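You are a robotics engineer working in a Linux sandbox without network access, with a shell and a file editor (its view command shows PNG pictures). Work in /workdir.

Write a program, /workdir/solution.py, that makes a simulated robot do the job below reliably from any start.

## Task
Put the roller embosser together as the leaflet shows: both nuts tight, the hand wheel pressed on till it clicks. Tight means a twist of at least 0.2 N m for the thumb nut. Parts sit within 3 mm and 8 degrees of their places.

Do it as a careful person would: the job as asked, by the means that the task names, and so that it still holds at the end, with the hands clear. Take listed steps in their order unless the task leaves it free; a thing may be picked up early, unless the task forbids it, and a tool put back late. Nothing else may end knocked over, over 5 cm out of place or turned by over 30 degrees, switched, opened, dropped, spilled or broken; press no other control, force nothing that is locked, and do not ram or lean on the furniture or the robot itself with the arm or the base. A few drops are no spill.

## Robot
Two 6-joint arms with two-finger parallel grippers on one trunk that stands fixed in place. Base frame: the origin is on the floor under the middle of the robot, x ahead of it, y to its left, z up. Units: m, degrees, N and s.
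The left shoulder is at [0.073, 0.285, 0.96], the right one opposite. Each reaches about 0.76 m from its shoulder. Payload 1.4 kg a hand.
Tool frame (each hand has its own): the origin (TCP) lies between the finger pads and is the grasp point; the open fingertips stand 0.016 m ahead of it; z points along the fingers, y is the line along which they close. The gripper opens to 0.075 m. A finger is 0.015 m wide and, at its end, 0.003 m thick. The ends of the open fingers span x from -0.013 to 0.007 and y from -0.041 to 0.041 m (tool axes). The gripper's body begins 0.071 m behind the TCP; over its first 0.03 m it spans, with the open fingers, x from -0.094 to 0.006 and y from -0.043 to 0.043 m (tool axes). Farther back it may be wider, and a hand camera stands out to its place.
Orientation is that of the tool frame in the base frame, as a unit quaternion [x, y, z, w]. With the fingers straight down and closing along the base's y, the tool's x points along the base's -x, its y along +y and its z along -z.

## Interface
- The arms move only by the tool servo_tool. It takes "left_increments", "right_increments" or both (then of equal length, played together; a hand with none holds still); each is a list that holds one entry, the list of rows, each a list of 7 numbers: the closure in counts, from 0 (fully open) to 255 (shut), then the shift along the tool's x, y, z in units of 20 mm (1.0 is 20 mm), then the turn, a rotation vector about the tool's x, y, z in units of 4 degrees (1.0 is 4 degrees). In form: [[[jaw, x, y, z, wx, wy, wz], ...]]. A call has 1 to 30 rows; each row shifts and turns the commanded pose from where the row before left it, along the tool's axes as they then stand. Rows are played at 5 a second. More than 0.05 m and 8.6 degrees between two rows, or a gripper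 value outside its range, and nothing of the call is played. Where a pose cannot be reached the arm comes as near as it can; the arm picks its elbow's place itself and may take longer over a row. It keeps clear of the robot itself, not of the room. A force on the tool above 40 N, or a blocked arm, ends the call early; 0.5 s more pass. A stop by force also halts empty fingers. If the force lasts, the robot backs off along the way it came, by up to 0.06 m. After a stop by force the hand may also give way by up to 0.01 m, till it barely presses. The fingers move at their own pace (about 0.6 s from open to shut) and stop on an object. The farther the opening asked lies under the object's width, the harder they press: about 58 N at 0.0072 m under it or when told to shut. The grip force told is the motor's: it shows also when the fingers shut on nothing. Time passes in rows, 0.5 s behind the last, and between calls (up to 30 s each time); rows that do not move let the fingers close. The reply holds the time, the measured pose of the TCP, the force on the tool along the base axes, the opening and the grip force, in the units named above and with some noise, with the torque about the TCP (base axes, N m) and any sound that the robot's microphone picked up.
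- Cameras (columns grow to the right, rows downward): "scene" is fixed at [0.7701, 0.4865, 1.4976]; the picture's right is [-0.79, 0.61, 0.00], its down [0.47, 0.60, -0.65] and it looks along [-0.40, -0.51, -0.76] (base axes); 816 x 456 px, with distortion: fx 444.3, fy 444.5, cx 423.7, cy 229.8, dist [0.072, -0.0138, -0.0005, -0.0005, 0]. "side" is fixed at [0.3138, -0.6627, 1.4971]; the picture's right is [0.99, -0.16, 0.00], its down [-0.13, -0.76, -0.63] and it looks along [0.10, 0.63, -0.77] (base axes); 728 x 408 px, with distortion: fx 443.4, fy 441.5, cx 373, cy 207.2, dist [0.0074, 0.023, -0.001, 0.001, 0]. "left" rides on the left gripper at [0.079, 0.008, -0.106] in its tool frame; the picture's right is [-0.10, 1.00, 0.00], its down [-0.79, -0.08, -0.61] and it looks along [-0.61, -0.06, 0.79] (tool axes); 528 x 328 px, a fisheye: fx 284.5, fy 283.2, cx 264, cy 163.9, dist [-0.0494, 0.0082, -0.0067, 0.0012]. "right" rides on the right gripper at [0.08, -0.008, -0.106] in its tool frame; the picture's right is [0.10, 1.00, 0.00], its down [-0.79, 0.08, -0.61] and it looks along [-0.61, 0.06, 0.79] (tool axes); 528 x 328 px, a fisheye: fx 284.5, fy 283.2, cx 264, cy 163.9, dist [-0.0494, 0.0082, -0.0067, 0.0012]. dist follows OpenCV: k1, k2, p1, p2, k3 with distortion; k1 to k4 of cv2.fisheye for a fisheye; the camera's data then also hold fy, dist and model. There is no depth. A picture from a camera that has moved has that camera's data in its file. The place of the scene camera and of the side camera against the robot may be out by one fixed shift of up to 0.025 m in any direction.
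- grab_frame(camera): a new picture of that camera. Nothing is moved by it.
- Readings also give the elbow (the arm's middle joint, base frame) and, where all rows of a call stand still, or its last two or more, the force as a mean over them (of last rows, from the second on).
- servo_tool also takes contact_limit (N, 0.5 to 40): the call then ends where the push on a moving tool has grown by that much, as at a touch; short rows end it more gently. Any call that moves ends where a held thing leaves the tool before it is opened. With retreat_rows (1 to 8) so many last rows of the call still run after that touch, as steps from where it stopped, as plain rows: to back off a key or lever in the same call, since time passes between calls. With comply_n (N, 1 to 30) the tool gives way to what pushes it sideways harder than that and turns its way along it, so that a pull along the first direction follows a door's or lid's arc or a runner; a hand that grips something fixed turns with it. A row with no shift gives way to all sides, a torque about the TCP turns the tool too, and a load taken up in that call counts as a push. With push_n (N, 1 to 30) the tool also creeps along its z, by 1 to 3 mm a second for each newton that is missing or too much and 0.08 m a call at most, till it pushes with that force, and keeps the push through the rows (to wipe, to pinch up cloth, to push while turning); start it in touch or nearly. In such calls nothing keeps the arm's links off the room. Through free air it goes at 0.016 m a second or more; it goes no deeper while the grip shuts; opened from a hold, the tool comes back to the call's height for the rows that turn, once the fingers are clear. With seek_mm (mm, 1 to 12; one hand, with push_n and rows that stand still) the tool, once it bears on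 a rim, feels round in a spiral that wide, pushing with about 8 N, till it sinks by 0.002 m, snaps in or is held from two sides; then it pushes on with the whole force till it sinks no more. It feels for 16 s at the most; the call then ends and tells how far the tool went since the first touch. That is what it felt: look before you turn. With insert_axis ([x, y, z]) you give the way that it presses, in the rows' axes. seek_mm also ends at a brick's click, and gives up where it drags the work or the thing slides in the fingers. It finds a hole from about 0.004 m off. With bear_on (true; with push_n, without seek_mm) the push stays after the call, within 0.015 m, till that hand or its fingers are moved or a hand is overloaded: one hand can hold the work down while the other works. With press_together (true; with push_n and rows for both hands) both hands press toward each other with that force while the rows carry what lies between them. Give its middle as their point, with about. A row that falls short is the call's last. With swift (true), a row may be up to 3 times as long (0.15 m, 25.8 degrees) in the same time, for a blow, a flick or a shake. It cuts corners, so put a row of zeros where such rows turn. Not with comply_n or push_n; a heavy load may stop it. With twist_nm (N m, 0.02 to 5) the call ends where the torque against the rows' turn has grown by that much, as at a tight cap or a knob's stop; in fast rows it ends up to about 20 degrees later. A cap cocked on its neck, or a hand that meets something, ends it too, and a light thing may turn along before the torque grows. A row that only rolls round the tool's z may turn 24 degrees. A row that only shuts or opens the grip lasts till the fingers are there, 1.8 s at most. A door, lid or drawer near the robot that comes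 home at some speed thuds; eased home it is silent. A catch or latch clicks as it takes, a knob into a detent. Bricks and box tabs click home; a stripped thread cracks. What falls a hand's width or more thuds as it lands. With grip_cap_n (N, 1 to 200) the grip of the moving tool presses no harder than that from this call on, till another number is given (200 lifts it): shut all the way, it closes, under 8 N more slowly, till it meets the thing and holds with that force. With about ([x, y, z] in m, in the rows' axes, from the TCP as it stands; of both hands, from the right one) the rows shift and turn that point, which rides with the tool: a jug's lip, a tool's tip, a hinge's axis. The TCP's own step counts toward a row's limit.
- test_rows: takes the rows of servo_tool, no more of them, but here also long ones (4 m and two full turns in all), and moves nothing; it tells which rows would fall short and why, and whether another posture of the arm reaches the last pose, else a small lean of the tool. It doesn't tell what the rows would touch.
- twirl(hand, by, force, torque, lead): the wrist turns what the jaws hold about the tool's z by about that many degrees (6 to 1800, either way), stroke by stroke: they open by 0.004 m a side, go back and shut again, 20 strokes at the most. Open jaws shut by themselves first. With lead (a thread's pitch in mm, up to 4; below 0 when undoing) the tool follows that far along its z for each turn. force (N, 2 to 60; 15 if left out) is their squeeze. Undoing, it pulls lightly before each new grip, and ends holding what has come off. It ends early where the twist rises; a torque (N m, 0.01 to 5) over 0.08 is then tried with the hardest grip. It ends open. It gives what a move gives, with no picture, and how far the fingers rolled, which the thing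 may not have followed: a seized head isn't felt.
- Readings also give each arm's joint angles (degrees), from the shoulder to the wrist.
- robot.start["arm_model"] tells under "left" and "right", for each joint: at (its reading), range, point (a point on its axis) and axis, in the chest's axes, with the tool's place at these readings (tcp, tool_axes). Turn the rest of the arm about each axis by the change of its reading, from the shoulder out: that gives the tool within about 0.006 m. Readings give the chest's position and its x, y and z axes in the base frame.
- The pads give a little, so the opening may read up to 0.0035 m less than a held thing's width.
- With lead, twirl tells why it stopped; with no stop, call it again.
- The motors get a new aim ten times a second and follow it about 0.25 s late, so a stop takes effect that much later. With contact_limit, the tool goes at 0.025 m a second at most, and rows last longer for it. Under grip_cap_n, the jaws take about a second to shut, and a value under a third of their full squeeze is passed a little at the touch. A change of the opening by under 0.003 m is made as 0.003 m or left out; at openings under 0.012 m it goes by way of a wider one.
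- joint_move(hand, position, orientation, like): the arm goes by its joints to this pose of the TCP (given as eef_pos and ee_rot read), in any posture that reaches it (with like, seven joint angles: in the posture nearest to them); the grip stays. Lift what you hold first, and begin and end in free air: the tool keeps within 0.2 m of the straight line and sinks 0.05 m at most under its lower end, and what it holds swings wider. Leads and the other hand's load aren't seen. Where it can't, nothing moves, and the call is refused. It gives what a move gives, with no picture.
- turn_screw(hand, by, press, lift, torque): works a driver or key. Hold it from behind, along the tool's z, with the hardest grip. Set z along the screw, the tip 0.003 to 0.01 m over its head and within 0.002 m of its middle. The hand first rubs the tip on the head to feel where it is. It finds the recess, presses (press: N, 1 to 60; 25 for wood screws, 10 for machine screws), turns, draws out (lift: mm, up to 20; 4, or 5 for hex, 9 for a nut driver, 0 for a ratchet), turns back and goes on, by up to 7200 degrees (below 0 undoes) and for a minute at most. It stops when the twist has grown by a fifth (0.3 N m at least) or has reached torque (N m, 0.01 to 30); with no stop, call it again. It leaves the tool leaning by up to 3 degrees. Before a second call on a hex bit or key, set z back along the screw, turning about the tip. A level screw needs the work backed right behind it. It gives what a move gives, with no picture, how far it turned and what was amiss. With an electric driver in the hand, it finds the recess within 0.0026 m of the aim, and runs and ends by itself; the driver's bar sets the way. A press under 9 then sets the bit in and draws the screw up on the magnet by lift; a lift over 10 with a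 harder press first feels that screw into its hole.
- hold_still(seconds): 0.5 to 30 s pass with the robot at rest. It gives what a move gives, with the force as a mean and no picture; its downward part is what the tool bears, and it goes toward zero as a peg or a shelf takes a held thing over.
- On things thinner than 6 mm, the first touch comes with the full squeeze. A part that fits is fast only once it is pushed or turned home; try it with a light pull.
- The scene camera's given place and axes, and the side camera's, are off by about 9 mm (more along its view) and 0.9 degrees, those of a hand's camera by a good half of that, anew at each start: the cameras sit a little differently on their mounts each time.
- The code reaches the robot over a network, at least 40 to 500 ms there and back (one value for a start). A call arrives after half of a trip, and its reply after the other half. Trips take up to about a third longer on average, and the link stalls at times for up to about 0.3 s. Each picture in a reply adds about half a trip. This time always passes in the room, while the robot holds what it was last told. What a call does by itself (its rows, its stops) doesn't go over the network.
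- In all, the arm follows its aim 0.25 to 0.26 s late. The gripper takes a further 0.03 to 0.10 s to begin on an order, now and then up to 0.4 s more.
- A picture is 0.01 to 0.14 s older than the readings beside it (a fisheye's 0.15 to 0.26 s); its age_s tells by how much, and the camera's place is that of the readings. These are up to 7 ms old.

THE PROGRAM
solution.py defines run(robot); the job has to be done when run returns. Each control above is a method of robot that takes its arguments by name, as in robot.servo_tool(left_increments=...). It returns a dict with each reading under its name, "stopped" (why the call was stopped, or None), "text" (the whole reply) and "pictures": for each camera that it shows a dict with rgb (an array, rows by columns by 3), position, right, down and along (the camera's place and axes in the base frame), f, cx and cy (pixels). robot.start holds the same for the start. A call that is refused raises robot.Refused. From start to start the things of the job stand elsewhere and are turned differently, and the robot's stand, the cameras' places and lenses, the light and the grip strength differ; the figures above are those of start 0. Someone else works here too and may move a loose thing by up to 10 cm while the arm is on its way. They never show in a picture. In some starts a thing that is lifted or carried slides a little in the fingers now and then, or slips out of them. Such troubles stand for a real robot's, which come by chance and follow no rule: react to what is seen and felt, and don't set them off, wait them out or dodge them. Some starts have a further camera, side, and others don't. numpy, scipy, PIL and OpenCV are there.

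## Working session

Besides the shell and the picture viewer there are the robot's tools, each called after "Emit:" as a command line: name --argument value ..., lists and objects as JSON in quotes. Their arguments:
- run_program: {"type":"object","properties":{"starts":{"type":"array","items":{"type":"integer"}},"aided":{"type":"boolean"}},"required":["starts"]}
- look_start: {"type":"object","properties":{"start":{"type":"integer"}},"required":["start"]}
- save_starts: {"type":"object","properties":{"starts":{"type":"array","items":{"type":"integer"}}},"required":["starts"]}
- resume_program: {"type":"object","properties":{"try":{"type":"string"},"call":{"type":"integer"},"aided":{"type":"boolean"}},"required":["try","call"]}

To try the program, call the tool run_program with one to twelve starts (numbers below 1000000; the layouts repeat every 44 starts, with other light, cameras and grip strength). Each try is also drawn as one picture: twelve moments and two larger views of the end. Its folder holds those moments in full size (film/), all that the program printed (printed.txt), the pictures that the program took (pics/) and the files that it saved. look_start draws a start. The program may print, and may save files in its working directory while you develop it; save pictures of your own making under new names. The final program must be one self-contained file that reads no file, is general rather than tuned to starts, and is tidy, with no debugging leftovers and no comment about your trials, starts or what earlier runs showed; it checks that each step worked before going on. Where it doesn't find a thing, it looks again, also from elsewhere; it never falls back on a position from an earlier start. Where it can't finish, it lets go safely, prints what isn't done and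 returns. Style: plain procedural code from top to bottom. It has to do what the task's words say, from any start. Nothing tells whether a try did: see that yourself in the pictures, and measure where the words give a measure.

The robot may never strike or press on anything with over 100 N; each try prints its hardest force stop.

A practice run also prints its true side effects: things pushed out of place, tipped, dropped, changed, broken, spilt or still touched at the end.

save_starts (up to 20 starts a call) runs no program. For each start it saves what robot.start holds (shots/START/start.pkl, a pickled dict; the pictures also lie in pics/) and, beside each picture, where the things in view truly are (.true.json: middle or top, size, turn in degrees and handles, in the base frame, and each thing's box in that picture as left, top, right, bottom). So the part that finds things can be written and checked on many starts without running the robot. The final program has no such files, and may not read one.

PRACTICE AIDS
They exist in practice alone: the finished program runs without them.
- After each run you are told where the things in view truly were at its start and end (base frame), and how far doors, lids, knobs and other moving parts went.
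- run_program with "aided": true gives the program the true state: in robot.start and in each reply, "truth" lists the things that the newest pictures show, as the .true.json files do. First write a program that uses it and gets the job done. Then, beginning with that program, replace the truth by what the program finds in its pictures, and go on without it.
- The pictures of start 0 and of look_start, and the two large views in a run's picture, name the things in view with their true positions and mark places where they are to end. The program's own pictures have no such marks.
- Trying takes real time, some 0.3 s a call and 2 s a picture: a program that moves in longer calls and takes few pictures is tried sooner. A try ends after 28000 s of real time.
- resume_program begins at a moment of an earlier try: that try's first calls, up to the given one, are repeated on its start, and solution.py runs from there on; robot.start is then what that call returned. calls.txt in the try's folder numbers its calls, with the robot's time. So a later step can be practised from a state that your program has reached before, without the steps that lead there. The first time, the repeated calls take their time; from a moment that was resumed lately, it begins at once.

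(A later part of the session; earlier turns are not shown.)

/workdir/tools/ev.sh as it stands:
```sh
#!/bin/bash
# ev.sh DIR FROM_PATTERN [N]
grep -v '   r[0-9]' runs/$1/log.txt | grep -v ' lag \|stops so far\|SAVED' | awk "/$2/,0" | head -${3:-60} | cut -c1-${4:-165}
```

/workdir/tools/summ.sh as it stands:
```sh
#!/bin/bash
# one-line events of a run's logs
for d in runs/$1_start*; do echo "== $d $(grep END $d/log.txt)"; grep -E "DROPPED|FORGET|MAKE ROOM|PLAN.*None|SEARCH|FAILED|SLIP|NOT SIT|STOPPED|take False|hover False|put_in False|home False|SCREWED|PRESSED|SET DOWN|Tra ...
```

Emit:
run_program --starts '[704,706,708,710,719,722,723,724,730,731,732,733]' --aided true

```text
start 704: the program ran to its end; ended at 2537 s after 1798 calls; force stops 0; side effects: none; picture: runs/041_start704/film.png
truly, at the start (base frame, m): embosser frame middle [0.457, -0.013, 0.805], turned -145.0 degrees; half bearing middle [0.38, -0.279, 0.756], turned 3.0 degrees; double bearing middle [0.665, -0.282, 0.76], turned 113.0 degrees; half bearing middle [0.39, -0.342, 0.756], turned -90.0 degrees; spring pad middle [0.359, -0.226, 0.755], turned -160.0 degrees; half bearing middle [0.522, -0.377, 0.756], turned -32.0 degrees; double bearing middle [0.368, -0.414, 0.755], turned -108.0 degrees; half bearing middle [0.456, -0.18, 0.756], turned -90.0 degrees; spring pad middle [0.43, -0.315, 0.755], turned 0.0 degrees; rubber roller middle [0.404, 0.24, 0.764], turned 0.0 degrees; flower roller middle [0.481, 0.25, 0.764], turned -180.0 degrees; top bridge middle [0.637, 0.224, 0.752], turned 78.0 degrees; feed plate middle [0.6, -0.27, 0.762], turned -90.0 degrees; thumb nut middle [0.472, -0.399, 0.745], turned -137.0 degrees; thumb nut middle [0.53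, -0.33, 0.754], turned 90.0 degrees; hand wheel middle [0.526, -0.19, 0.773], turned -180.0 degrees
truly, at the end (base frame, m): embosser frame middle [0.416, -0.02, 0.805], turned 120.0 degrees; half bearing middle [0.361, 0.041, 0.78], turned 120.0 degrees; double bearing middle [0.361, 0.041, 0.802], turned -60.0 degrees; half bearing middle [0.36, 0.041, 0.824], turned 120.0 degrees; spring pad middle [0.441, -0.098, 0.837], turned -60.0 degrees; half bearing middle [0.441, -0.098, 0.78], turned -60.0 degrees; double bearing middle [0.441, -0.098, 0.802], turned -60.0 degrees; half bearing middle [0.441, -0.098, 0.824], turned -60.0 degrees; spring pad middle [0.361, 0.041, 0.837], turned 120.0 degrees; rubber roller middle [0.397, -0.02, 0.786], turned -150.0 degrees; flower roller middle [0.401, -0.029, 0.817], turned 30.0 degrees; top bridge middle [0.4, -0.028, 0.847], turned -60.0 degrees; feed plate middle [0.707, -0.253, 0.745], turned -88.0 degrees; thumb nut middle [0.459, -0.087, 0.855], turned 32.0 degrees; thumb nut middle [0.343, 0.03, 0.855], turned 129.0 degrees; hand wheel middle [0.526, -0.189, 0.773], turned 180.0 degrees
Stopped: the feed plate can't be taken where it lies
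Not done: feed plate, hand wheel

start 706: the program ran to its end; ended at 792 s after 502 calls; force stops 0; side effects: none; picture: runs/041_start706/film.png
truly, at the start (base frame, m): embosser frame middle [0.443, -0.007, 0.805], turned -23.0 degrees; half bearing middle [0.467, -0.367, 0.756], turned 104.0 degrees; double bearing middle [0.344, -0.137, 0.764], turned -26.0 degrees; half bearing middle [0.353, -0.334, 0.756], turned -91.0 degrees; spring pad middle [0.411, -0.236, 0.755], turned -180.0 degrees; half bearing middle [0.398, -0.285, 0.756], turned -32.0 degrees; double bearing middle [0.326, -0.408, 0.755], turned -116.0 degrees; half bearing middle [0.421, -0.173, 0.756], turned -91.0 degrees; spring pad middle [0.385, -0.377, 0.753], turned -15.0 degrees; rubber roller middle [0.376, 0.249, 0.764], turned -1.0 degrees; flower roller middle [0.452, 0.257, 0.764], turned 179.0 degrees; top bridge middle [0.579, 0.272, 0.76], turned 73.0 degrees; feed plate middle [0.564, -0.265, 0.762], turned -91.0 degrees; thumb nut middle [0.523, -0.372, 0.754], turned 168.0 degrees; thumb nut middle [0.576, -0.367, 0.754], turned -149.0 degrees; hand wheel middle [0.49, -0.184, 0.773], turned 179.0 degrees
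truly, at the end (base frame, m): embosser frame middle [0.424, 0.012, 0.805], turned 121.0 degrees; half bearing middle [0.451, -0.066, 0.78], turned 121.0 degrees; double bearing middle [0.368, 0.072, 0.802], turned -59.0 degrees; half bearing middle [0.451, -0.066, 0.824], turned -59.0 degrees; spring pad middle [0.451, -0.066, 0.837], turned 121.0 degrees; half bearing middle [0.368, 0.072, 0.78], turned -59.0 degrees; double bearing middle [0.451, -0.066, 0.802], turned -59.0 degrees; half bearing middle [0.368, 0.072, 0.824], turned -59.0 degrees; spring pad middle [0.368, 0.072, 0.837], turned 121.0 degrees; rubber roller middle [0.405, 0.01, 0.786], turned -149.0 degrees; flower roller middle [0.409, 0.003, 0.817], turned 31.0 degrees; top bridge middle [0.41, 0.003, 0.847], turned 121.0 degrees; feed plate middle [0.454, 0.029, 0.802], turned -59.0 degrees; thumb nut middle [0.468, -0.055, 0.855], turned 77.0 degrees; thumb nut middle [0.35, 0.061, 0.855], turned -147.0 degrees; hand wheel middle [0.357, 0.091, 0.786], turned 31.0 degrees

start 708: the program ran to its end; ended at 1020 s after 564 calls; force stops 0; side effects: none; picture: runs/041_start708/film.png
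truly, at the start (base frame, m): embosser frame middle [0.492, 0.115, 0.805], turned -167.0 degrees; half bearing middle [0.384, -0.196, 0.756], turned -177.0 degrees; double bearing middle [0.394, -0.022, 0.764], turned 25.0 degrees; half bearing middle [0.34, -0.242, 0.756], turned -90.0 degrees; spring pad middle [0.316, -0.135, 0.755], turned -112.0 degrees; half bearing middle [0.407, -0.291, 0.752], turned 115.0 degrees; double bearing middle [0.348, -0.306, 0.755], turned 87.0 degrees; half bearing middle [0.406, -0.08, 0.756], turned -90.0 degrees; spring pad middle [0.436, -0.178, 0.755], turned 107.0 degrees; rubber roller middle [0.354, 0.341, 0.764], turned 0.0 degrees; flower roller middle [0.431, 0.35, 0.764], turned -180.0 degrees; top bridge middle [0.601, 0.374, 0.752], turned -174.0 degrees; feed plate middle [0.55, -0.17, 0.762], turned -90.0 degrees; thumb nut middle [0.468, -0.238, 0.754], turned -172.0 degrees; thumb nut middle [0.49, -0.278, 0.754], turned -87.0 degrees; hand wheel middle [0.476, -0.09, 0.773], turned -180.0 degrees
truly, at the end (base frame, m): embosser frame middle [0.406, 0.085, 0.805], turned 124.0 degrees; half bearing middle [0.437, 0.008, 0.78], turned 124.0 degrees; double bearing middle [0.347, 0.142, 0.802], turned 123.0 degrees; half bearing middle [0.437, 0.008, 0.824], turned -56.0 degrees; spring pad middle [0.347, 0.142, 0.837], turned -57.0 degrees; half bearing middle [0.347, 0.142, 0.78], turned 124.0 degrees; double bearing middle [0.437, 0.008, 0.802], turned 124.0 degrees; half bearing middle [0.347, 0.142, 0.824], turned -57.0 degrees; spring pad middle [0.436, 0.009, 0.837], turned 124.0 degrees; rubber roller middle [0.387, 0.082, 0.786], turned -146.0 degrees; flower roller middle [0.392, 0.075, 0.817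], turned 34.0 degrees; top bridge middle [0.392, 0.075, 0.847], turned 123.0 degrees; feed plate middle [0.435, 0.104, 0.802], turned -56.0 degrees; thumb nut middle [0.453, 0.02, 0.855], turned 78.0 degrees; thumb nut middle [0.33, 0.13, 0.855], turned 34.0 degrees; hand wheel middle [0.334, 0.161, 0.786], turned -146.0 degrees

start 710: the program ran to its end; ended at 850 s after 499 calls; force stops 0; side effects: none; picture: runs/041_start710/film.png
truly, at the start (base frame, m): embosser frame middle [0.482, -0.028, 0.805], turned 19.0 degrees; half bearing middle [0.435, -0.323, 0.756], turned 167.0 degrees; double bearing middle [0.265, 0.013, 0.749], turned 179.0 degrees; half bearing middle [0.324, -0.308, 0.756], turned -93.0 degrees; spring pad middle [0.315, -0.41, 0.746], turned 82.0 degrees; half bearing middle [0.377, -0.302, 0.756], turned -175.0 degrees; double bearing middle [0.395, -0.412, 0.755], turned 3.0 degrees; half bearing middle [0.398, -0.15, 0.756], turned -93.0 degrees; spring pad middle [0.393, -0.258, 0.755], turned -93.0 degrees; rubber roller middle [0.366, 0.273, 0.764], turned -3.0 degrees; flower roller middle [0.443, 0.279, 0.764], turned 177.0 degrees; top bridge middle [0.59, 0.33, 0.757], turned -15.0 degrees; feed plate middle [0.538, -0.246, 0.762], turned -93.0 degrees; thumb nut middle [0.442, -0.264, 0.754], turned 173.0 degrees; thumb nut middle [0.552, -0.389, 0.745], turned -150.0 degrees; hand wheel middle [0.467, -0.163, 0.773], turned 177.0 degrees
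truly, at the end (base frame, m): embosser frame middle [0.438, 0.019, 0.805], turned 121.0 degrees; half bearing middle [0.465, -0.059, 0.78], turned 121.0 degrees; double bearing middle [0.382, 0.079, 0.802], turned 120.0 degrees; half bearing middle [0.465, -0.059, 0.824], turned -59.0 degrees; spring pad middle [0.383, 0.079, 0.837], turned 121.0 degrees; half bearing middle [0.382, 0.079, 0.78], turned -60.0 degrees; double bearing middle [0.465, -0.059, 0.802], turned 121.0 degrees; half bearing middle [0.382, 0.079, 0.824], turned -61.0 degrees; spring pad middle [0.465, -0.059, 0.837], turned -59.0 degrees; rubber roller middle [0.419, 0.017, 0.786], turned -149.0 degrees; flower roller middle [0.424, 0.01, 0.817], turned 31.0 degrees; top bridge middle [0.423, 0.01, 0.847], turned -59.0 degrees; feed plate middle [0.468, 0.036, 0.802], turned -59.0 degrees; thumb nut middle [0.482, -0.048, 0.855], turned 60.0 degrees; thumb nut middle [0.364, 0.068, 0.855], turned -110.0 degrees; hand wheel middle [0.371, 0.098, 0.786], turned 31.0 degrees

start 719: the program ran to its end; ended at 1003 s after 539 calls; force stops 0; side effects: none; picture: runs/041_start719/film.png
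truly, at the start (base frame, m): embosser frame middle [0.376, 0.056, 0.805], turned 111.0 degrees; half bearing middle [0.393, -0.147, 0.756], turned -68.0 degrees; double bearing middle [0.614, -0.075, 0.76], turned -113.0 degrees; half bearing middle [0.34, -0.242, 0.756], turned -90.0 degrees; spring pad middle [0.34, -0.134, 0.755], turned -90.0 degrees; half bearing middle [0.481, -0.217, 0.756], turned 98.0 degrees; double bearing middle [0.512, -0.274, 0.764], turned 23.0 degrees; half bearing middle [0.406, -0.08, 0.756], turned -90.0 degrees; spring pad middle [0.409, -0.22, 0.755], turned -106.0 degrees; rubber roller middle [0.354, 0.34, 0.764], turned 0.0 degrees; flower roller middle [0.431, 0.35, 0.764], turned -180.0 degrees; top bridge middle [0.592, 0.421, 0.752], turned -115.0 degrees; feed plate middle [0.55, -0.17, 0.762], turned -90.0 degrees; thumb nut middle [0.48, -0.165, 0.754], turned 90.0 degrees; thumb nut middle [0.358, -0.314, 0.745], turned -72.0 degrees; hand wheel middle [0.476, -0.09, 0.773], turned -180.0 degrees
truly, at the end (base frame, m): embosser frame middle [0.408, 0.1, 0.805], turned 116.0 degrees; half bearing middle [0.427, 0.02, 0.78], turned -64.0 degrees; double bearing middle [0.357, 0.165, 0.802], turned -64.0 degrees; half bearing middle [0.427, 0.02, 0.824], turned -65.0 degrees; spring pad middle [0.357, 0.165, 0.837], turned -64.0 degrees; half bearing middle [0.358, 0.165, 0.78], turned 116.0 degrees; double bearing middle [0.427, 0.02, 0.802], turned 116.0 degrees; half bearing middle [0.357, 0.165, 0.824], turned -64.0 degrees; spring pad middle [0.427, 0.019, 0.837], turned -64.0 degrees; rubber roller middle [0.389, 0.1, 0.787], turned -154.0 degrees; flower roller middle [0.392, 0.092, 0.817], turned 26.0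 degrees; top bridge middle [0.392, 0.092, 0.847], turned 115.0 degrees; feed plate middle [0.439, 0.114, 0.802], turned -64.0 degrees; thumb nut middle [0.338, 0.155, 0.855], turned -77.0 degrees; thumb nut middle [0.445, 0.029, 0.855], turned -154.0 degrees; hand wheel middle [0.348, 0.185, 0.787], turned -154.0 degrees

start 722: the program ran to its end; ended at 2026 s after 1039 calls; force stops 0; side effects: none; picture: runs/041_start722/film.png
truly, at the start (base frame, m): embosser frame middle [0.354, 0.09, 0.805], turned -79.0 degrees; half bearing middle [0.348, -0.264, 0.754], turned 130.0 degrees; double bearing middle [0.286, 0.217, 0.764], turned -90.0 degrees; half bearing middle [0.306, -0.222, 0.756], turned -88.0 degrees; spring pad middle [0.393, -0.235, 0.755], turned -156.0 degrees; half bearing middle [0.304, -0.169, 0.756], turned -88.0 degrees; double bearing middle [0.498, -0.307, 0.755], turned 65.0 degrees; half bearing middle [0.366, -0.058, 0.756], turned -88.0 degrees; spring pad middle [0.374, -0.182, 0.755], turned -99.0 degrees; rubber roller middle [0.297, 0.36, 0.764], turned 2.0 degrees; flower roller middle [0.373, 0.373, 0.764], turned -178.0 degrees; top bridge middle [0.464, 0.419, 0.758], turned 83.0 degrees; feed plate middle [0.513, -0.142, 0.762], turned -88.0 degrees; thumb nut middle [0.39, -0.136, 0.754], turned -55.0 degrees; thumb nut middle [0.451, -0.152, 0.754], turned -39.0 degrees; hand wheel middle [0.436, -0.065, 0.773], turned -178.0 degrees
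truly, at the end (base frame, m): embosser frame middle [0.416, 0.112, 0.805], turned 123.0 degrees; half bearing middle [0.357, 0.17, 0.78], turned 123.0 degrees; double bearing middle [0.357, 0.17, 0.802], turned -57.0 degrees; half bearing middle [0.357, 0.17, 0.824], turned 123.0 degrees; spring pad middle [0.358, 0.169, 0.837], turned -57.0 degrees; half bearing middle [0.445, 0.035, 0.78], turned -57.0 degrees; double bearing middle [0.445, 0.035, 0.802], turned 123.0 degrees; half bearing middle [0.445, 0.035, 0.824], turned -57.0 degrees; spring pad middle [0.444, 0.036, 0.837], turned -57.0 degrees; rubber roller middle [0.395, 0.111, 0.786], turned -147.0 degrees; flower roller middle [0.401, 0.101, 0.817], turned 33.0 degrees; top bridge middle [0.401, 0.103, 0.847], turned -58.0 degrees; feed plate middle [0.513, -0.142, 0.762], turned -88.0 degrees; thumb nut middle [0.34, 0.158, 0.855], turned -1.0 degrees; thumb nut middle [0.462, 0.047, 0.855], turned 17.0 degrees; hand wheel middle [0.421, -0.034, 0.759], turned -64.0 degrees
Stopped: a thumb nut did not get tight
Not done: thumb nut, feed plate, hand wheel

start 723: the program ran to its end; ended at 850 s after 545 calls; force stops 0; side effects: none; picture: runs/041_start723/film.png
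truly, at the start (base frame, m): embosser frame middle [0.312, 0.071, 0.805], turned 82.0 degrees; half bearing middle [0.323, -0.252, 0.756], turned 155.0 degrees; double bearing middle [0.239, -0.061, 0.764], turned 105.0 degrees; half bearing middle [0.24, -0.242, 0.756], turned -90.0 degrees; spring pad middle [0.227, -0.144, 0.755], turned -126.0 degrees; half bearing middle [0.325, -0.207, 0.756], turned 82.0 degrees; double bearing middle [0.269, -0.307, 0.755], turned -109.0 degrees; half bearing middle [0.306, -0.08, 0.756], turned -90.0 degrees; spring pad middle [0.471, -0.29, 0.746], turned -88.0 degrees; rubber roller middle [0.254, 0.34, 0.764], turned 0.0 degrees; flower roller middle [0.331, 0.35, 0.764], turned -180.0 degrees; top bridge middle [0.455, 0.418, 0.76], turned -44.0 degrees; feed plate middle [0.45, -0.17, 0.762], turned -90.0 degrees; thumb nut middle [0.288, -0.132, 0.754], turned -71.0 degrees; thumb nut middle [0.406, -0.311, 0.745], turned 143.0 degrees; hand wheel middle [0.376, -0.09, 0.773], turned -180.0 degrees
truly, at the end (base frame, m): embosser frame middle [0.403, 0.083, 0.805], turned 113.0 degrees; half bearing middle [0.356, 0.15, 0.78], turned 113.0 degrees; double bearing middle [0.418, 0.001, 0.802], turned 113.0 degrees; half bearing middle [0.356, 0.15, 0.824], turned 113.0 degrees; spring pad middle [0.418, 0.002, 0.837], turned -67.0 degrees; half bearing middle [0.418, 0.001, 0.78], turned 113.0 degrees; double bearing middle [0.356, 0.15, 0.802], turned 112.0 degrees; half bearing middle [0.418, 0.001, 0.824], turned -67.0 degrees; rubber roller middle [0.384, 0.083, 0.786], turned -157.0 degrees; flower roller middle [0.387, 0.074, 0.817], turned 23.0 degrees; top bridge middle [0.386, 0.076, 0.847], turned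 -68.0 degrees; feed plate middle [0.435, 0.096, 0.802], turned -67.0 degrees; thumb nut middle [0.337, 0.142, 0.855], turned -42.0 degrees; thumb nut middle [0.437, 0.01, 0.855], turned -77.0 degrees; hand wheel middle [0.348, 0.171, 0.786], turned -157.0 degrees; burnisher middle [0.235, -0.59, 0.752], turned -86.0 degrees

start 724: the program ran to its end; ended at 915 s after 546 calls; force stops 0; side effects: none; picture: runs/041_start724/film.png
truly, at the start (base frame, m): embosser frame middle [0.363, -0.046, 0.805], turned 86.0 degrees; half bearing middle [0.209, -0.283, 0.756], turned 69.0 degrees; double bearing middle [0.498, -0.138, 0.76], turned 74.0 degrees; half bearing middle [0.231, -0.335, 0.756], turned -90.0 degrees; spring pad middle [0.312, -0.332, 0.755], turned -94.0 degrees; half bearing middle [0.366, -0.378, 0.754], turned -158.0 degrees; double bearing middle [0.26, -0.3, 0.764], turned -95.0 degrees; half bearing middle [0.296, -0.173, 0.756], turned -90.0 degrees; spring pad middle [0.256, -0.41, 0.746], turned 53.0 degrees; rubber roller middle [0.242, 0.248, 0.764], turned 0.0 degrees; flower roller middle [0.318, 0.258, 0.764], turned -180.0 degrees; top bridge middle [0.433, 0.295, 0.758], turned 54.0 degrees; feed plate middle [0.441, -0.262, 0.762], turned -90.0 degrees; thumb nut middle [0.309, -0.243, 0.754], turned 63.0 degrees; thumb nut middle [0.414, -0.413, 0.745], turned 86.0 degrees; hand wheel middle [0.366, -0.182, 0.773], turned -180.0 degrees
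truly, at the end (base frame, m): embosser frame middle [0.401, 0.001, 0.805], turned 107.0 degrees; half bearing middle [0.361, 0.073, 0.78], turned 106.0 degrees; double bearing middle [0.361, 0.073, 0.802], turned 106.0 degrees; half bearing middle [0.361, 0.073, 0.824], turned 106.0 degrees; spring pad middle [0.407, -0.081, 0.837], turned -74.0 degrees; half bearing middle [0.407, -0.081, 0.78], turned -73.0 degrees; double bearing middle [0.407, -0.081, 0.802], turned -73.0 degrees; half bearing middle [0.407, -0.081, 0.824], turned -73.0 degrees; spring pad middle [0.361, 0.072, 0.837], turned 106.0 degrees; rubber roller middle [0.382, 0.004, 0.786], turned -163.0 degrees; flower roller middle [0.384, -0.005, 0.817], turned 17.0 degrees; top bridge middle [0.384, -0.004, 0.847], turned -74.0 degrees; feed plate middle [0.434, 0.01, 0.802], turned -73.0 degrees; thumb nut middle [0.341, 0.067, 0.855], turned 70.0 degrees; thumb nut middle [0.427, -0.075, 0.855], turned 141.0 degrees; hand wheel middle [0.355, 0.094, 0.786], turned 17.0 degrees

start 730: the program ran to its end; ended at 1078 s after 561 calls; force stops 0; side effects: none; picture: runs/041_start730/film.png
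truly, at the start (base frame, m): embosser frame middle [0.395, 0.075, 0.805], turned 111.0 degrees; half bearing middle [0.399, -0.132, 0.756], turned -90.0 degrees; double bearing middle [0.52, 0.009, 0.764], turned -29.0 degrees; half bearing middle [0.333, -0.24, 0.756], turned -90.0 degrees; spring pad middle [0.333, -0.132, 0.755], turned -90.0 degrees; half bearing middle [0.319, -0.29, 0.752], turned -125.0 degrees; double bearing middle [0.387, -0.207, 0.764], turned 48.0 degrees; half bearing middle [0.398, -0.078, 0.756], turned -90.0 degrees; spring pad middle [0.471, -0.226, 0.755], turned 119.0 degrees; rubber roller middle [0.345, 0.342, 0.764], turned 0.0 degrees; flower roller middle [0.422, 0.352, 0.764], turned -180.0 degrees; top bridge middle [0.555, 0.43, 0.759], turned -3.0 degrees; feed plate middle [0.543, -0.167, 0.762], turned -90.0 degrees; thumb nut middle [0.501, -0.274, 0.754], turned -52.0 degrees; thumb nut middle [0.557, -0.29, 0.749], turned 0.0 degrees; hand wheel middle [0.468, -0.088, 0.773], turned -180.0 degrees
truly, at the end (base frame, m): embosser frame middle [0.4, 0.081, 0.805], turned 122.0 degrees; half bearing middle [0.428, 0.003, 0.78], turned -58.0 degrees; double bearing middle [0.428, 0.003, 0.802], turned -58.0 degrees; half bearing middle [0.428, 0.003, 0.824], turned -58.0 degrees; half bearing middle [0.343, 0.14, 0.78], turned -60.0 degrees; double bearing middle [0.343, 0.14, 0.802], turned 121.0 degrees; half bearing middle [0.343, 0.14, 0.824], turned -60.0 degrees; spring pad middle [0.427, 0.004, 0.837], turned 122.0 degrees; rubber roller middle [0.381, 0.079, 0.786], turned -148.0 degrees; flower roller middle [0.386, 0.071, 0.817], turned 32.0 degrees; top bridge middle [0.385, 0.072, 0.847], turned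 -58.0 degrees; feed plate middle [0.43, 0.099, 0.802], turned -58.0 degrees; thumb nut middle [0.445, 0.015, 0.855], turned 73.0 degrees; thumb nut middle [0.325, 0.129, 0.855], turned 55.0 degrees; hand wheel middle [0.331, 0.159, 0.786], turned -148.0 degrees; burnisher middle [0.335, -0.59, 0.752], turned -86.0 degrees

start 731: the program ran to its end; ended at 796 s after 501 calls; force stops 0; side effects: none; picture: runs/041_start731/film.png
truly, at the start (base frame, m): embosser frame middle [0.283, 0.046, 0.805], turned 174.0 degrees; half bearing middle [0.257, -0.189, 0.756], turned 24.0 degrees; double bearing middle [0.445, -0.031, 0.764], turned 103.0 degrees; half bearing middle [0.24, -0.292, 0.756], turned -90.0 degrees; spring pad middle [0.252, -0.363, 0.746], turned -133.0 degrees; half bearing middle [0.305, -0.252, 0.756], turned -19.0 degrees; double bearing middle [0.209, -0.194, 0.764], turned -17.0 degrees; half bearing middle [0.306, -0.13, 0.756], turned -90.0 degrees; spring pad middle [0.328, -0.308, 0.755], turned -80.0 degrees; rubber roller middle [0.254, 0.29, 0.764], turned 0.0 degrees; flower roller middle [0.331, 0.3, 0.764], turned -180.0 degrees; top bridge middle [0.469, 0.335, 0.758], turned 103.0 degrees; feed plate middle [0.45, -0.22, 0.762], turned -90.0 degrees; thumb nut middle [0.482, -0.362, 0.745], turned -42.0 degrees; thumb nut middle [0.308, -0.176, 0.754], turned -9.0 degrees; hand wheel middle [0.376, -0.14, 0.773], turned -180.0 degrees
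truly, at the end (base frame, m): embosser frame middle [0.405, 0.033, 0.805], turned 114.0 degrees; half bearing middle [0.356, 0.099, 0.78], turned -66.0 degrees; double bearing middle [0.422, -0.048, 0.802], turned 114.0 degrees; half bearing middle [0.357, 0.099, 0.824], turned 113.0 degrees; spring pad middle [0.357, 0.099, 0.837], turned -66.0 degrees; half bearing middle [0.422, -0.048, 0.78], turned -66.0 degrees; double bearing middle [0.357, 0.099, 0.802], turned 113.0 degrees; half bearing middle [0.421, -0.048, 0.824], turned -66.0 degrees; spring pad middle [0.422, -0.048, 0.837], turned -66.0 degrees; rubber roller middle [0.386, 0.033, 0.786], turned -156.0 degrees; flower roller middle [0.388, 0.027, 0.817], turned 24.0 degrees; top bridge middle [0.389, 0.026, 0.847], turned 114.0 degrees; feed plate middle [0.437, 0.046, 0.802], turned -66.0 degrees; thumb nut middle [0.337, 0.09, 0.855], turned 10.0 degrees; thumb nut middle [0.44, -0.039, 0.855], turned 36.0 degrees; hand wheel middle [0.348, 0.12, 0.786], turned -156.0 degrees

start 732: the program ran to its end; ended at 915 s after 556 calls; force stops 0; side effects: none; picture: runs/041_start732/film.png
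truly, at the start (base frame, m): embosser frame middle [0.485, -0.078, 0.805], turned 9.0 degrees; half bearing middle [0.424, -0.288, 0.756], turned -67.0 degrees; double bearing middle [0.674, -0.104, 0.764], turned -2.0 degrees; half bearing middle [0.44, -0.392, 0.756], turned -90.0 degrees; spring pad middle [0.521, -0.337, 0.755], turned 149.0 degrees; half bearing middle [0.405, -0.464, 0.747], turned 0.0 degrees; double bearing middle [0.67, -0.418, 0.764], turned -150.0 degrees; half bearing middle [0.506, -0.23, 0.756], turned -90.0 degrees; spring pad middle [0.573, -0.357, 0.755], turned 100.0 degrees; rubber roller middle [0.454, 0.19, 0.764], turned 0.0 degrees; flower roller middle [0.531, 0.2, 0.764], turned -180.0 degrees; top bridge middle [0.694, 0.196, 0.753], turned 84.0 degrees; feed plate middle [0.65, -0.32, 0.762], turned -90.0 degrees; thumb nut middle [0.549, -0.437, 0.751], turned -132.0 degrees; thumb nut middle [0.617, -0.426, 0.754], turned -104.0 degrees; hand wheel middle [0.576, -0.24, 0.773], turned -180.0 degrees
truly, at the end (base frame, m): embosser frame middle [0.45, -0.058, 0.805], turned 123.0 degrees; half bearing middle [0.479, -0.135, 0.78], turned -57.0 degrees; double bearing middle [0.392, 0.001, 0.802], turned -58.0 degrees; half bearing middle [0.393, 0.0, 0.824], turned -58.0 degrees; spring pad middle [0.478, -0.134, 0.837], turned 123.0 degrees; half bearing middle [0.392, 0.001, 0.78], turned 123.0 degrees; double bearing middle [0.479, -0.135, 0.802], turned -57.0 degrees; half bearing middle [0.479, -0.134, 0.824], turned -57.0 degrees; spring pad middle [0.393, 0.0, 0.837], turned 123.0 degrees; rubber roller middle [0.432, -0.06, 0.786], turned -147.0 degrees; flower roller middle [0.436, -0.067, 0.817],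 turned 33.0 degrees; top bridge middle [0.436, -0.067, 0.847], turned -58.0 degrees; feed plate middle [0.479, -0.039, 0.802], turned -57.0 degrees; thumb nut middle [0.496, -0.123, 0.855], turned 43.0 degrees; thumb nut middle [0.375, -0.011, 0.855], turned -102.0 degrees; hand wheel middle [0.38, 0.019, 0.786], turned 33.0 degrees

start 733: the program ran to its end; ended at 937 s after 568 calls; force stops 0; side effects: none; picture: runs/041_start733/film.png
truly, at the start (base frame, m): embosser frame middle [0.446, 0.073, 0.805], turned 37.0 degrees; half bearing middle [0.548, -0.289, 0.749], turned -172.0 degrees; double bearing middle [0.607, 0.015, 0.764], turned 167.0 degrees; half bearing middle [0.416, -0.235, 0.756], turned -89.0 degrees; spring pad middle [0.5, -0.126, 0.755], turned 180.0 degrees; half bearing middle [0.387, -0.307, 0.747], turned 63.0 degrees; double bearing middle [0.404, -0.18, 0.764], turned 102.0 degrees; half bearing middle [0.479, -0.072, 0.756], turned -89.0 degrees; spring pad middle [0.494, -0.254, 0.755], turned -50.0 degrees; rubber roller middle [0.419, 0.347, 0.764], turned 1.0 degrees; flower roller middle [0.495, 0.358, 0.764], turned -179.0 degrees; top bridge middle [0.656, 0.371, 0.752], turned 0.0 degrees; feed plate middle [0.625, -0.159, 0.762], turned -89.0 degrees; thumb nut middle [0.533, -0.191, 0.754], turned -17.0 degrees; thumb nut middle [0.609, -0.257, 0.754], turned -169.0 degrees; hand wheel middle [0.549, -0.081, 0.773], turned -179.0 degrees
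truly, at the end (base frame, m): embosser frame middle [0.422, 0.092, 0.805], turned 122.0 degrees; half bearing middle [0.364, 0.151, 0.78], turned 122.0 degrees; double bearing middle [0.364, 0.151, 0.802], turned 122.0 degrees; half bearing middle [0.449, 0.014, 0.824], turned -58.0 degrees; half bearing middle [0.45, 0.014, 0.78], turned 122.0 degrees; double bearing middle [0.45, 0.014, 0.802], turned 122.0 degrees; spring pad middle [0.449, 0.014, 0.837], turned -58.0 degrees; rubber roller middle [0.403, 0.09, 0.786], turned -148.0 degrees; flower roller middle [0.408, 0.082, 0.817], turned 32.0 degrees; top bridge middle [0.406, 0.083, 0.847], turned -58.0 degrees; feed plate middle [0.451, 0.11, 0.802], turned 122.0 degrees; thumb nut middle [0.467, 0.026, 0.855], turned -171.0 degrees; thumb nut middle [0.347, 0.139, 0.855], turned -150.0 degrees; hand wheel middle [0.352, 0.17, 0.786], turned -148.0 degrees; burnisher middle [0.385, -0.59, 0.752], turned -86.0 degrees; foil reel middle [0.39, -0.685, 0.758], turned 90.0 degrees
```

```bash
cd /workdir; tools/summ.sh 041 120 | awk '/start704/{f=1} /start706/{f=0} /start722/{f=1} /start723/{f=0} !f'
```

```text
== runs/041_start706 [502] END t=792 cpu 45
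[347] SCREWED True 6.0 t=529
[424] SCREWED True 6.1 t=674
[491] PRESSED False t=772
[499] NOTE heard: snap
[501] PRESSED True t=786
== runs/041_start708 [564] END t=1020 cpu 79
[31] SET DOWN
[81] SET DOWN
[101] SET DOWN
[117] STOPPED servo_tool stopped in row 2 (left hand): the held thing left the tool; the commanded pose is now the measu
[117] SLIP lag [0. 0. 0. 0. 0. 0.] F [0.7, 1.3, -0.9] T [0.0, -0.05, 0.01] w 0.0 stopped in row 2 (left hand): the held 
[119] FORGET half [390.09 442.04 780.82]
[119] SEARCH half [0.39 0.44 0.75] t=233
[123] SEARCHED half 0 t=237 [(array([391., 441., 755.]), 0)] true [(array([389., 443., 756.]), 0)]
[411] SCREWED True 6.1 t=726
[477] SCREWED True 6.1 t=880
[534]   home False [-2.73  4.12 13.  ]
[561] NOTE heard: snap
[563] PRESSED True t=1015
== runs/041_start710 [499] END t=850 cpu 52
[143] SET DOWN
[376] SCREWED True 6.1 t=614
[436] SCREWED True 6.1 t=748
[496] NOTE heard: snap
[498] PRESSED True t=844
== runs/041_start719 [539] END t=1003 cpu 50
[354] SCREWED True 6.0 t=650
[366] STOPPED servo_tool stopped in row 6 (right hand): the held thing left the tool; the commanded pose is now the meas
[366] SLIP lag [0. 0. 0. 0. 0. 0.] F [-3.7, -1.1, -0.4] T [0.01, -0.02, 0.04] w 0.0 stopped in row 6 (right hand): the h
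[368] FORGET nut [ 465.83 -130.92  811.94]
[368] SEARCH nut [ 0.47 -0.13  0.75] t=672
[372] SEARCHED nut 0 t=676 [(array([ 470., -146.,  752.]), 0)] true [(array([ 470., -147.,  754.]), 0)]
[434] SCREWED True 6.0 t=832
[513]   home False [-0.43  5.24 14.41]
[536] NOTE heard: snap
[538] PRESSED True t=997
== runs/041_start723 [545] END t=850 cpu 57
[147] SET DOWN
[232] SET DOWN
[267] SET DOWN
[303] SET DOWN
[414] SCREWED True 6.0 t=615
[479] SCREWED True 6.1 t=748
[542] NOTE heard: snap
[544] PRESSED True t=845
== runs/041_start724 [546] END t=915 cpu 74
[71] SET DOWN
[128] hover False 0.05 [-14.94 -11.56  -6.46  77.99  57.1   63.76] match 0.64 beyond [-1.41 -0.39  0.4  -0.03  0.1  -0.0
[128] FORGET double [ 244.26 -311.87  755.9 ]
[128] SEARCH double [ 0.24 -0.31  0.75] t=203
[132] SEARCHED double 0 t=208 [(array([ 342., -281.,  761.]), 0)] true [(array([ 342., -280.,  764.]), 0)]
[154] PLAN double t=234 cpu 12.7 None
[154] FORGET double [179.65 334.76 747.95]
[154] SEARCH double [0.18 0.33 0.75] t=234
[159] SEARCHED double 0 t=255 [(array([ 523., -121.,  754.]), 107)] true []
[162] hover False 0.16 [-3.92 -1.63  0.51  4.24  0.6  -7.97] match 0.47 beyond [ 0.32 -0.49  0.15 -0.08 -0.13 -0.08]
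[162] FORGET double [ 519.43 -122.68  754.07]
[162] SEARCH double [ 0.52 -0.12  0.75] t=265
[166] SEARCHED double 0 t=270 [(array([ 499., -139.,  757.]), 25)] true [(array([ 498., -138.,  760.]), 25), (array([407
[245] SET DOWN
[399] SCREWED True 6.0 t=648
[458] SCREWED True 6.1 t=780
[495]   home False [ 1.74 -3.65  5.78]
[543] NOTE heard: snap
[545] PRESSED True t=909
== runs/041_start730 [561] END t=1078 cpu 50
[33] SET DOWN
[56] hover False 0.04 [13.35 14.06  9.01 -0.76 90.    1.45] match 0.65 beyond [-0.66 -1.5   0.36  0.06  0.05 -0.07]
[56] FORGET half [ 410.68 -121.05  763.35]
[56] SEARCH half [ 0.41 -0.12  0.75] t=116
[60] SEARCHED half 0 t=123 [(array([ 487., -177.,  754.]), 0)] true [(array([ 488., -174.,  756.]), 0), (array([ 333., -
[406] SCREWED True 6.0 t=754
[482] SCREWED True 6.0 t=933
[531]   home False [-2.24  2.81 12.44]
[558] NOTE heard: snap
[560] PRESSED True t=1072
== runs/041_start731 [501] END t=796 cpu 49
[31] SET DOWN
[228] SET DOWN
[376] SCREWED True 6.0 t=571
[437] SCREWED True 6.0 t=700
[498] NOTE heard: snap
[500] PRESSED True t=790
== runs/041_start732 [556] END t=915 cpu 50
[308] SET DOWN
[415] SCREWED True 6.1 t=656
[479] SCREWED True 6.1 t=794
[490] SET DOWN
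[553] NOTE heard: snap
[555] PRESSED True t=910
== runs/041_start733 [568] END t=937 cpu 58
[69] SET DOWN
[400] SCREWED True 6.4 t=634
[473] SCREWED True 6.0 t=786
[485] SET DOWN
[501] SET DOWN
[565] NOTE heard: snap
[567] PRESSED True t=931
```

```bash
cd /workdir; tools/ev.sh 041_start704 'SEAT 13' 70 170; tools/summ.sh 041 120 | awk '/start704/{f=1} /start706/{f=0} f' | head -20
```

```text
[1276] ==== SEAT 13 feed plate t=1887
[1276] PLAN feed t=1887 cpu 0.1 right cost 16 moves 1 rise 0.0 open 17 w 3 skew 0
[1279] hover True 0.37 [-1.78 -1.3  -0.28 -0.    0.   -2.23] match 0.90 beyond [ 8.52 -4.06  9.72  0.2  -1.59 -0.67]
[1286] take True w 1.9 [3.54 0.   7.28 0.   0.11 0.  ]
[1288] look F0.53 [1.65 0.48 0.07] P0.49/1013 slip [0. 0. 0. 0. 0. 0.] at [  1.95 -26.25  21.6  -21.18  -0.57  -0.05] true []
[1291] look F0.00 [ 0. -0.  0.] P0.78/992 slip [-0.78  0.11 -0.13  0.17  0.95 -0.76] at [ -0.77 -54.87 194.88 -40.52  -2.35   1.76] true []
[1294] look F0.00 [ 0. -0.  0.] P0.70/995 slip [-0.8   0.11 -0.05  0.07  0.99 -0.8 ] at [ -0.17 -52.14 146.8  -30.9   -2.54   0.83] true []
[1311]   enter 8.5 -> 88.6
[1314] look F0.00 [0. 0. 0.] P0.74/992 slip [-0.77  0.17 -0.12  0.21  0.93 -0.76] at [ -2.66 -48.63 156.82 -32.25  -2.1    0.6 ] true []
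[1317] look F0.00 [0. 0. 0.] P0.77/992 slip [-0.82  0.16 -0.02  0.11  0.92 -0.82] at [ -0.6  -53.31 155.23 -33.06  -2.52   0.85] true []
[1320] look F0.00 [ 0. -0.  0.] P0.78/992 slip [-0.83  0.16  0.02  0.04  0.94 -0.85] at [ -0.11 -53.08 160.54 -33.48  -2.74   0.88] true []
[1337]   enter 11.5 -> 103.1
[1340] look F0.00 [ 0. -0.  0.] P0.74/992 slip [-0.78  0.15 -0.1   0.18  0.96 -0.79] at [ -0.94 -49.25 157.23 -32.19  -2.4    0.99] true []
[1343] look F0.00 [0. 0. 0.] P0.69/992 slip [-0.84  0.16  0.01  0.08  0.91 -0.81] at [ -1.12 -48.81 144.52 -30.14  -2.56   0.93] true []
[1346] look F0.00 [0. 0. 0.] P0.69/992 slip [-0.84  0.16  0.01  0.08  0.94 -0.83] at [  0.18 -48.85 140.34 -29.36  -2.48   0.78] true []
[1363]   enter 11.5 -> 93.0
[1366] look F0.00 [0. 0. 0.] P0.78/992 slip [-0.82  0.17  0.    0.09  0.89 -0.83] at [ -2.54 -50.04 160.62 -32.82  -2.45   0.69] true []
[1369] look F0.00 [0. 0. 0.] P0.80/992 slip [-0.84  0.17  0.04  0.02  0.97 -0.87] at [  0.42 -55.17 166.61 -35.23  -2.53   1.03] true []
[1372] look F0.00 [ 0. -0.  0.] P0.80/992 slip [-0.83  0.17  0.01  0.05  0.95 -0.88] at [  0.7  -53.61 168.28 -34.77  -2.51   0.77] true []
[1389]   enter 11.5 -> 112.4
[1392] look F0.00 [0. 0. 0.] P0.77/992 slip [-0.8   0.17 -0.04  0.13  0.97 -0.8 ] at [ -1.5  -49.47 160.93 -32.97  -2.19   1.03] true []
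[1395] look F0.00 [0. 0. 0.] P0.72/992 slip [-0.79  0.13 -0.09  0.14  0.97 -0.78] at [  1.62 -51.25 150.05 -31.64  -2.54   0.8 ] true []
[1398] look F0.00 [0. 0. 0.] P0.72/992 slip [-0.8   0.14 -0.03  0.09  0.98 -0.8 ] at [  1.55 -50.73 151.3  -31.35  -2.72   0.8 ] true []
[1415]   enter 11.5 -> 93.1
[1418] look F0.00 [ 0. -0.  0.] P0.74/992 slip [-0.76  0.15 -0.12  0.21  1.01 -0.77] at [ -0.69 -48.62 157.07 -32.15  -2.34   0.68] true []
[1421] look F0.00 [0. 0. 0.] P0.77/992 slip [-0.79  0.16 -0.03  0.12  1.03 -0.82] at [ -1.04 -53.3  158.93 -33.09  -2.37   1.19] true []
[1424] look F0.00 [ 0. -0.  0.] P0.76/992 slip [-0.77  0.14 -0.11  0.18  0.95 -0.79] at [ -1.55 -52.83 157.04 -32.77  -2.29   0.69] true []
[1441]   enter 11.5 -> 101.9
[1444] look F0.00 [ 0. -0.  0.] P0.76/992 slip [-0.76  0.16 -0.1   0.2   0.97 -0.77] at [ -2.23 -50.9  157.99 -32.4   -2.36   0.62] true []
[1447] look F0.14 [-0.14 -0.45  0.07] P0.66/991 slip [-0.82  0.17  0.01  0.1   0.99 -0.81] at [ -2.66 -47.7  136.94 -28.29  -2.65   0.86] true []
[1450] look F0.55 [ 1.51  3.8  -0.33] P0.65/991 slip [-0.86  0.18  0.09  0.03  0.9  -0.84] at [ -4.71 -42.08 129.98 -27.39  -2.43   1.18] true []
[1467]   enter 11.5 -> 103.9
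[1470] look F0.00 [ 0. -0.  0.] P0.76/995 slip [-0.72  0.1  -0.15  0.14  0.98 -0.85] at [  0.65 -48.56 179.43 -36.93  -2.62   1.1 ] true []
[1473] look F0.00 [ 0. -0.  0.] P0.79/992 slip [-0.83  0.2   0.03  0.06  0.97 -0.87] at [ -0.04 -52.77 167.48 -35.04  -2.7    1.02] true []
[1476] look F0.00 [0. 0. 0.] P0.78/992 slip [-0.83  0.19  0.03  0.05  1.   -0.87] at [  0.22 -52.35 170.68 -35.61  -2.79   0.68] true []
[1493]   enter 11.5 -> 118.3
[1496] look F0.00 [0. 0. 0.] P0.77/990 slip [-0.74  0.18 -0.16  0.24  1.05 -0.79] at [ -0.3  -50.33 176.61 -36.32  -2.59   0.81] true []
[1499] look F0.00 [0. 0. 0.] P0.77/991 slip [-0.84  0.2   0.07  0.03  1.   -0.88] at [  1.68 -52.89 173.57 -36.16  -3.     1.35] true []
[1502] look F0.00 [0. 0. 0.] P0.77/992 slip [-0.8   0.17 -0.04  0.1   0.98 -0.86] at [  2.08 -53.1  173.77 -36.14  -2.79   0.86] true []
[1519]   enter 11.5 -> 122.5
[1522] look F0.00 [0. 0. 0.] P0.78/992 slip [-0.82  0.19  0.02  0.06  0.97 -0.87] at [ -0.23 -49.87 175.08 -35.95  -2.64   0.88] true []
[1525] look F0.00 [0. 0. 0.] P0.78/992 slip [-0.76  0.13 -0.08  0.09  1.   -0.85] at [ -0.18 -53.5  180.52 -37.66  -2.91   1.29] true []
[1528] look F0.00 [0. 0. 0.] P0.77/995 slip [-0.72  0.08 -0.2   0.17  1.08 -0.81] at [  0.27 -54.29 181.15 -37.99  -2.5    1.06] true []
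[1545]   enter 11.5 -> 126.9
[1548] look F0.00 [0. 0. 0.] P0.78/992 slip [-0.8   0.22  0.02  0.09  0.97 -0.85] at [ -0.29 -50.31 172.3  -35.25  -2.79   0.65] true []
[1551] look F0.00 [0. 0. 0.] P0.79/992 slip [-0.75  0.13 -0.13  0.15  0.98 -0.79] at [  0.92 -55.75 191.45 -40.02  -2.68   0.8 ] true []
[1554] look F0.00 [0. 0. 0.] P0.76/995 slip [-0.71  0.11 -0.19  0.17  0.97 -0.77] at [  1.88 -54.72 193.73 -39.97  -2.71   1.11] true []
[1571]   enter 11.5 -> 134.9
[1574] look F0.00 [0. 0. 0.] P0.77/992 slip [-0.77  0.17 -0.04  0.1   1.05 -0.85] at [ -0.15 -50.71 173.82 -35.63  -2.69   0.97] true []
[1577] look F0.00 [0. 0. 0.] P0.76/992 slip [-0.78  0.21 -0.05  0.17  1.   -0.8 ] at [  0.98 -49.8  158.73 -32.96  -2.77   0.96] true []
[1580] look F0.00 [0. 0. 0.] P0.74/992 slip [-0.75  0.16 -0.11  0.21  1.04 -0.81] at [  0.38 -49.49 154.06 -32.09  -2.77   0.6 ] true []
[1597]   enter 11.5 -> 108.0
[1600] look F0.00 [0. 0. 0.] P0.76/992 slip [-0.77  0.16 -0.04  0.1   1.02 -0.86] at [ -0.58 -51.02 176.4  -36.42  -2.69   1.04] true []
[1603] look F0.00 [0. 0. 0.] P0.78/992 slip [-0.76  0.19 -0.05  0.13  1.06 -0.82] at [ -2.62 -51.2  166.05 -34.51  -2.42   0.84] true []
[1606] look F0.00 [0. 0. 0.] P0.78/992 slip [-0.77  0.2  -0.04  0.14  1.1  -0.84] at [ -2.21 -52.64 161.74 -34.    -2.5    0.56] true []
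[1623]   enter 11.5 -> 114.5
[1626] look F0.00 [0. 0. 0.] P0.79/992 slip [-0.77  0.17 -0.02  0.09  1.07 -0.85] at [ -1.62 -50.18 171.04 -35.29  -2.57   0.94] true []
[1629] look F0.00 [0. 0. 0.] P0.78/992 slip [-0.74  0.17 -0.11  0.17  1.09 -0.81] at [  2.67 -50.63 158.92 -33.08  -2.88   0.54] true []
[1632] look F0.00 [0. 0. 0.] P0.77/990 slip [-0.74  0.19 -0.12  0.23  1.04 -0.79] at [  2.69 -50.19 158.24 -32.92  -2.78   0.86] true []
[1649]   enter 11.5 -> 108.5
[1652] look F0.00 [0. 0. 0.] P0.78/989 slip [-0.8   0.22  0.02  0.12  1.   -0.85] at [ -0.49 -49.21 175.01 -35.7   -2.7    1.09] true []
[1655] look F0.00 [0. 0. 0.] P0.76/993 slip [-0.69  0.13 -0.19  0.21  1.12 -0.8 ] at [ -3.12 -54.32 178.04 -37.14  -2.22   0.79] true []
[1658] look F0.00 [0. 0. 0.] P0.78/992 slip [-0.76  0.15 -0.06  0.1   1.08 -0.86] at [ -3.19 -54.37 173.87 -36.24  -2.72   0.95] true []
[1675]   enter 11.5 -> 121.6
[1678] look F0.00 [0. 0. 0.] P0.79/992 slip [-0.76  0.2  -0.05  0.15  1.05 -0.84] at [ -0.05 -51.24 172.56 -35.27  -2.69   0.79] true []
[1681] look F0.00 [0. 0. 0.] P0.78/992 slip [-0.72  0.19 -0.11  0.19  1.08 -0.8 ] at [ -1.02 -52.18 167.49 -35.19  -2.66   1.05] true []
[1684] look F0.00 [0. 0. 0.] P0.78/992 slip [-0.71  0.19 -0.12  0.21  1.11 -0.82] at [  0.42 -52.07 169.3  -35.04  -2.72   0.77] true []
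[1701]   enter 11.5 -> 119.3
[1703] put_in False
[1703] SET DOWN
== runs/041_start704 [1798] END t=2537 cpu 181
[146] take False w 38.0 False
[189]   home False [ 3.56 -2.17 55.54]
[297]   home False [ 2.77 -2.37 56.05]
[341] put_in False
[341] SET DOWN
[427] take False w 57.8 False
[429] hover False 0.18 [ -0.74  -6.42   6.47 -23.52  87.79 -23.98] match 0.32 beyond [ 0.66  1.56 -0.11 -0.62  0.06  0.6
[429] FORGET double [ 675.47 -295.74  753.74]
[429] SEARCH double [ 0.68 -0.3   0.75] t=611
[433] SEARCHED double 0 t=616 [(array([ 692., -276.,  748.]), 90)] true [(array([ 693., -271.,  749.]), 90)]
[442] SET DOWN
[559]   home False [ 2.37 -3.45 55.77]
[603]   home False [ 4.21 -5.34 58.72]
[787] put_in False
[787] SET DOWN
[929] STOPPED servo_tool stopped in row 5 (right hand): the held thing left the tool; the commanded pose is now the meas
[929] SLIP lag [0. 0. 0. 0. 0. 0.] F [-0.4, 0.2, -0.8] T [-0.06, 0.05, -0.03] w 0.0 stopped in row 5 (right hand): the h
[931] FORGET half [ 450.42 -209.3   841.01]
[931] SEARCH half [ 0.45 -0.21  0.75] t=1222
```

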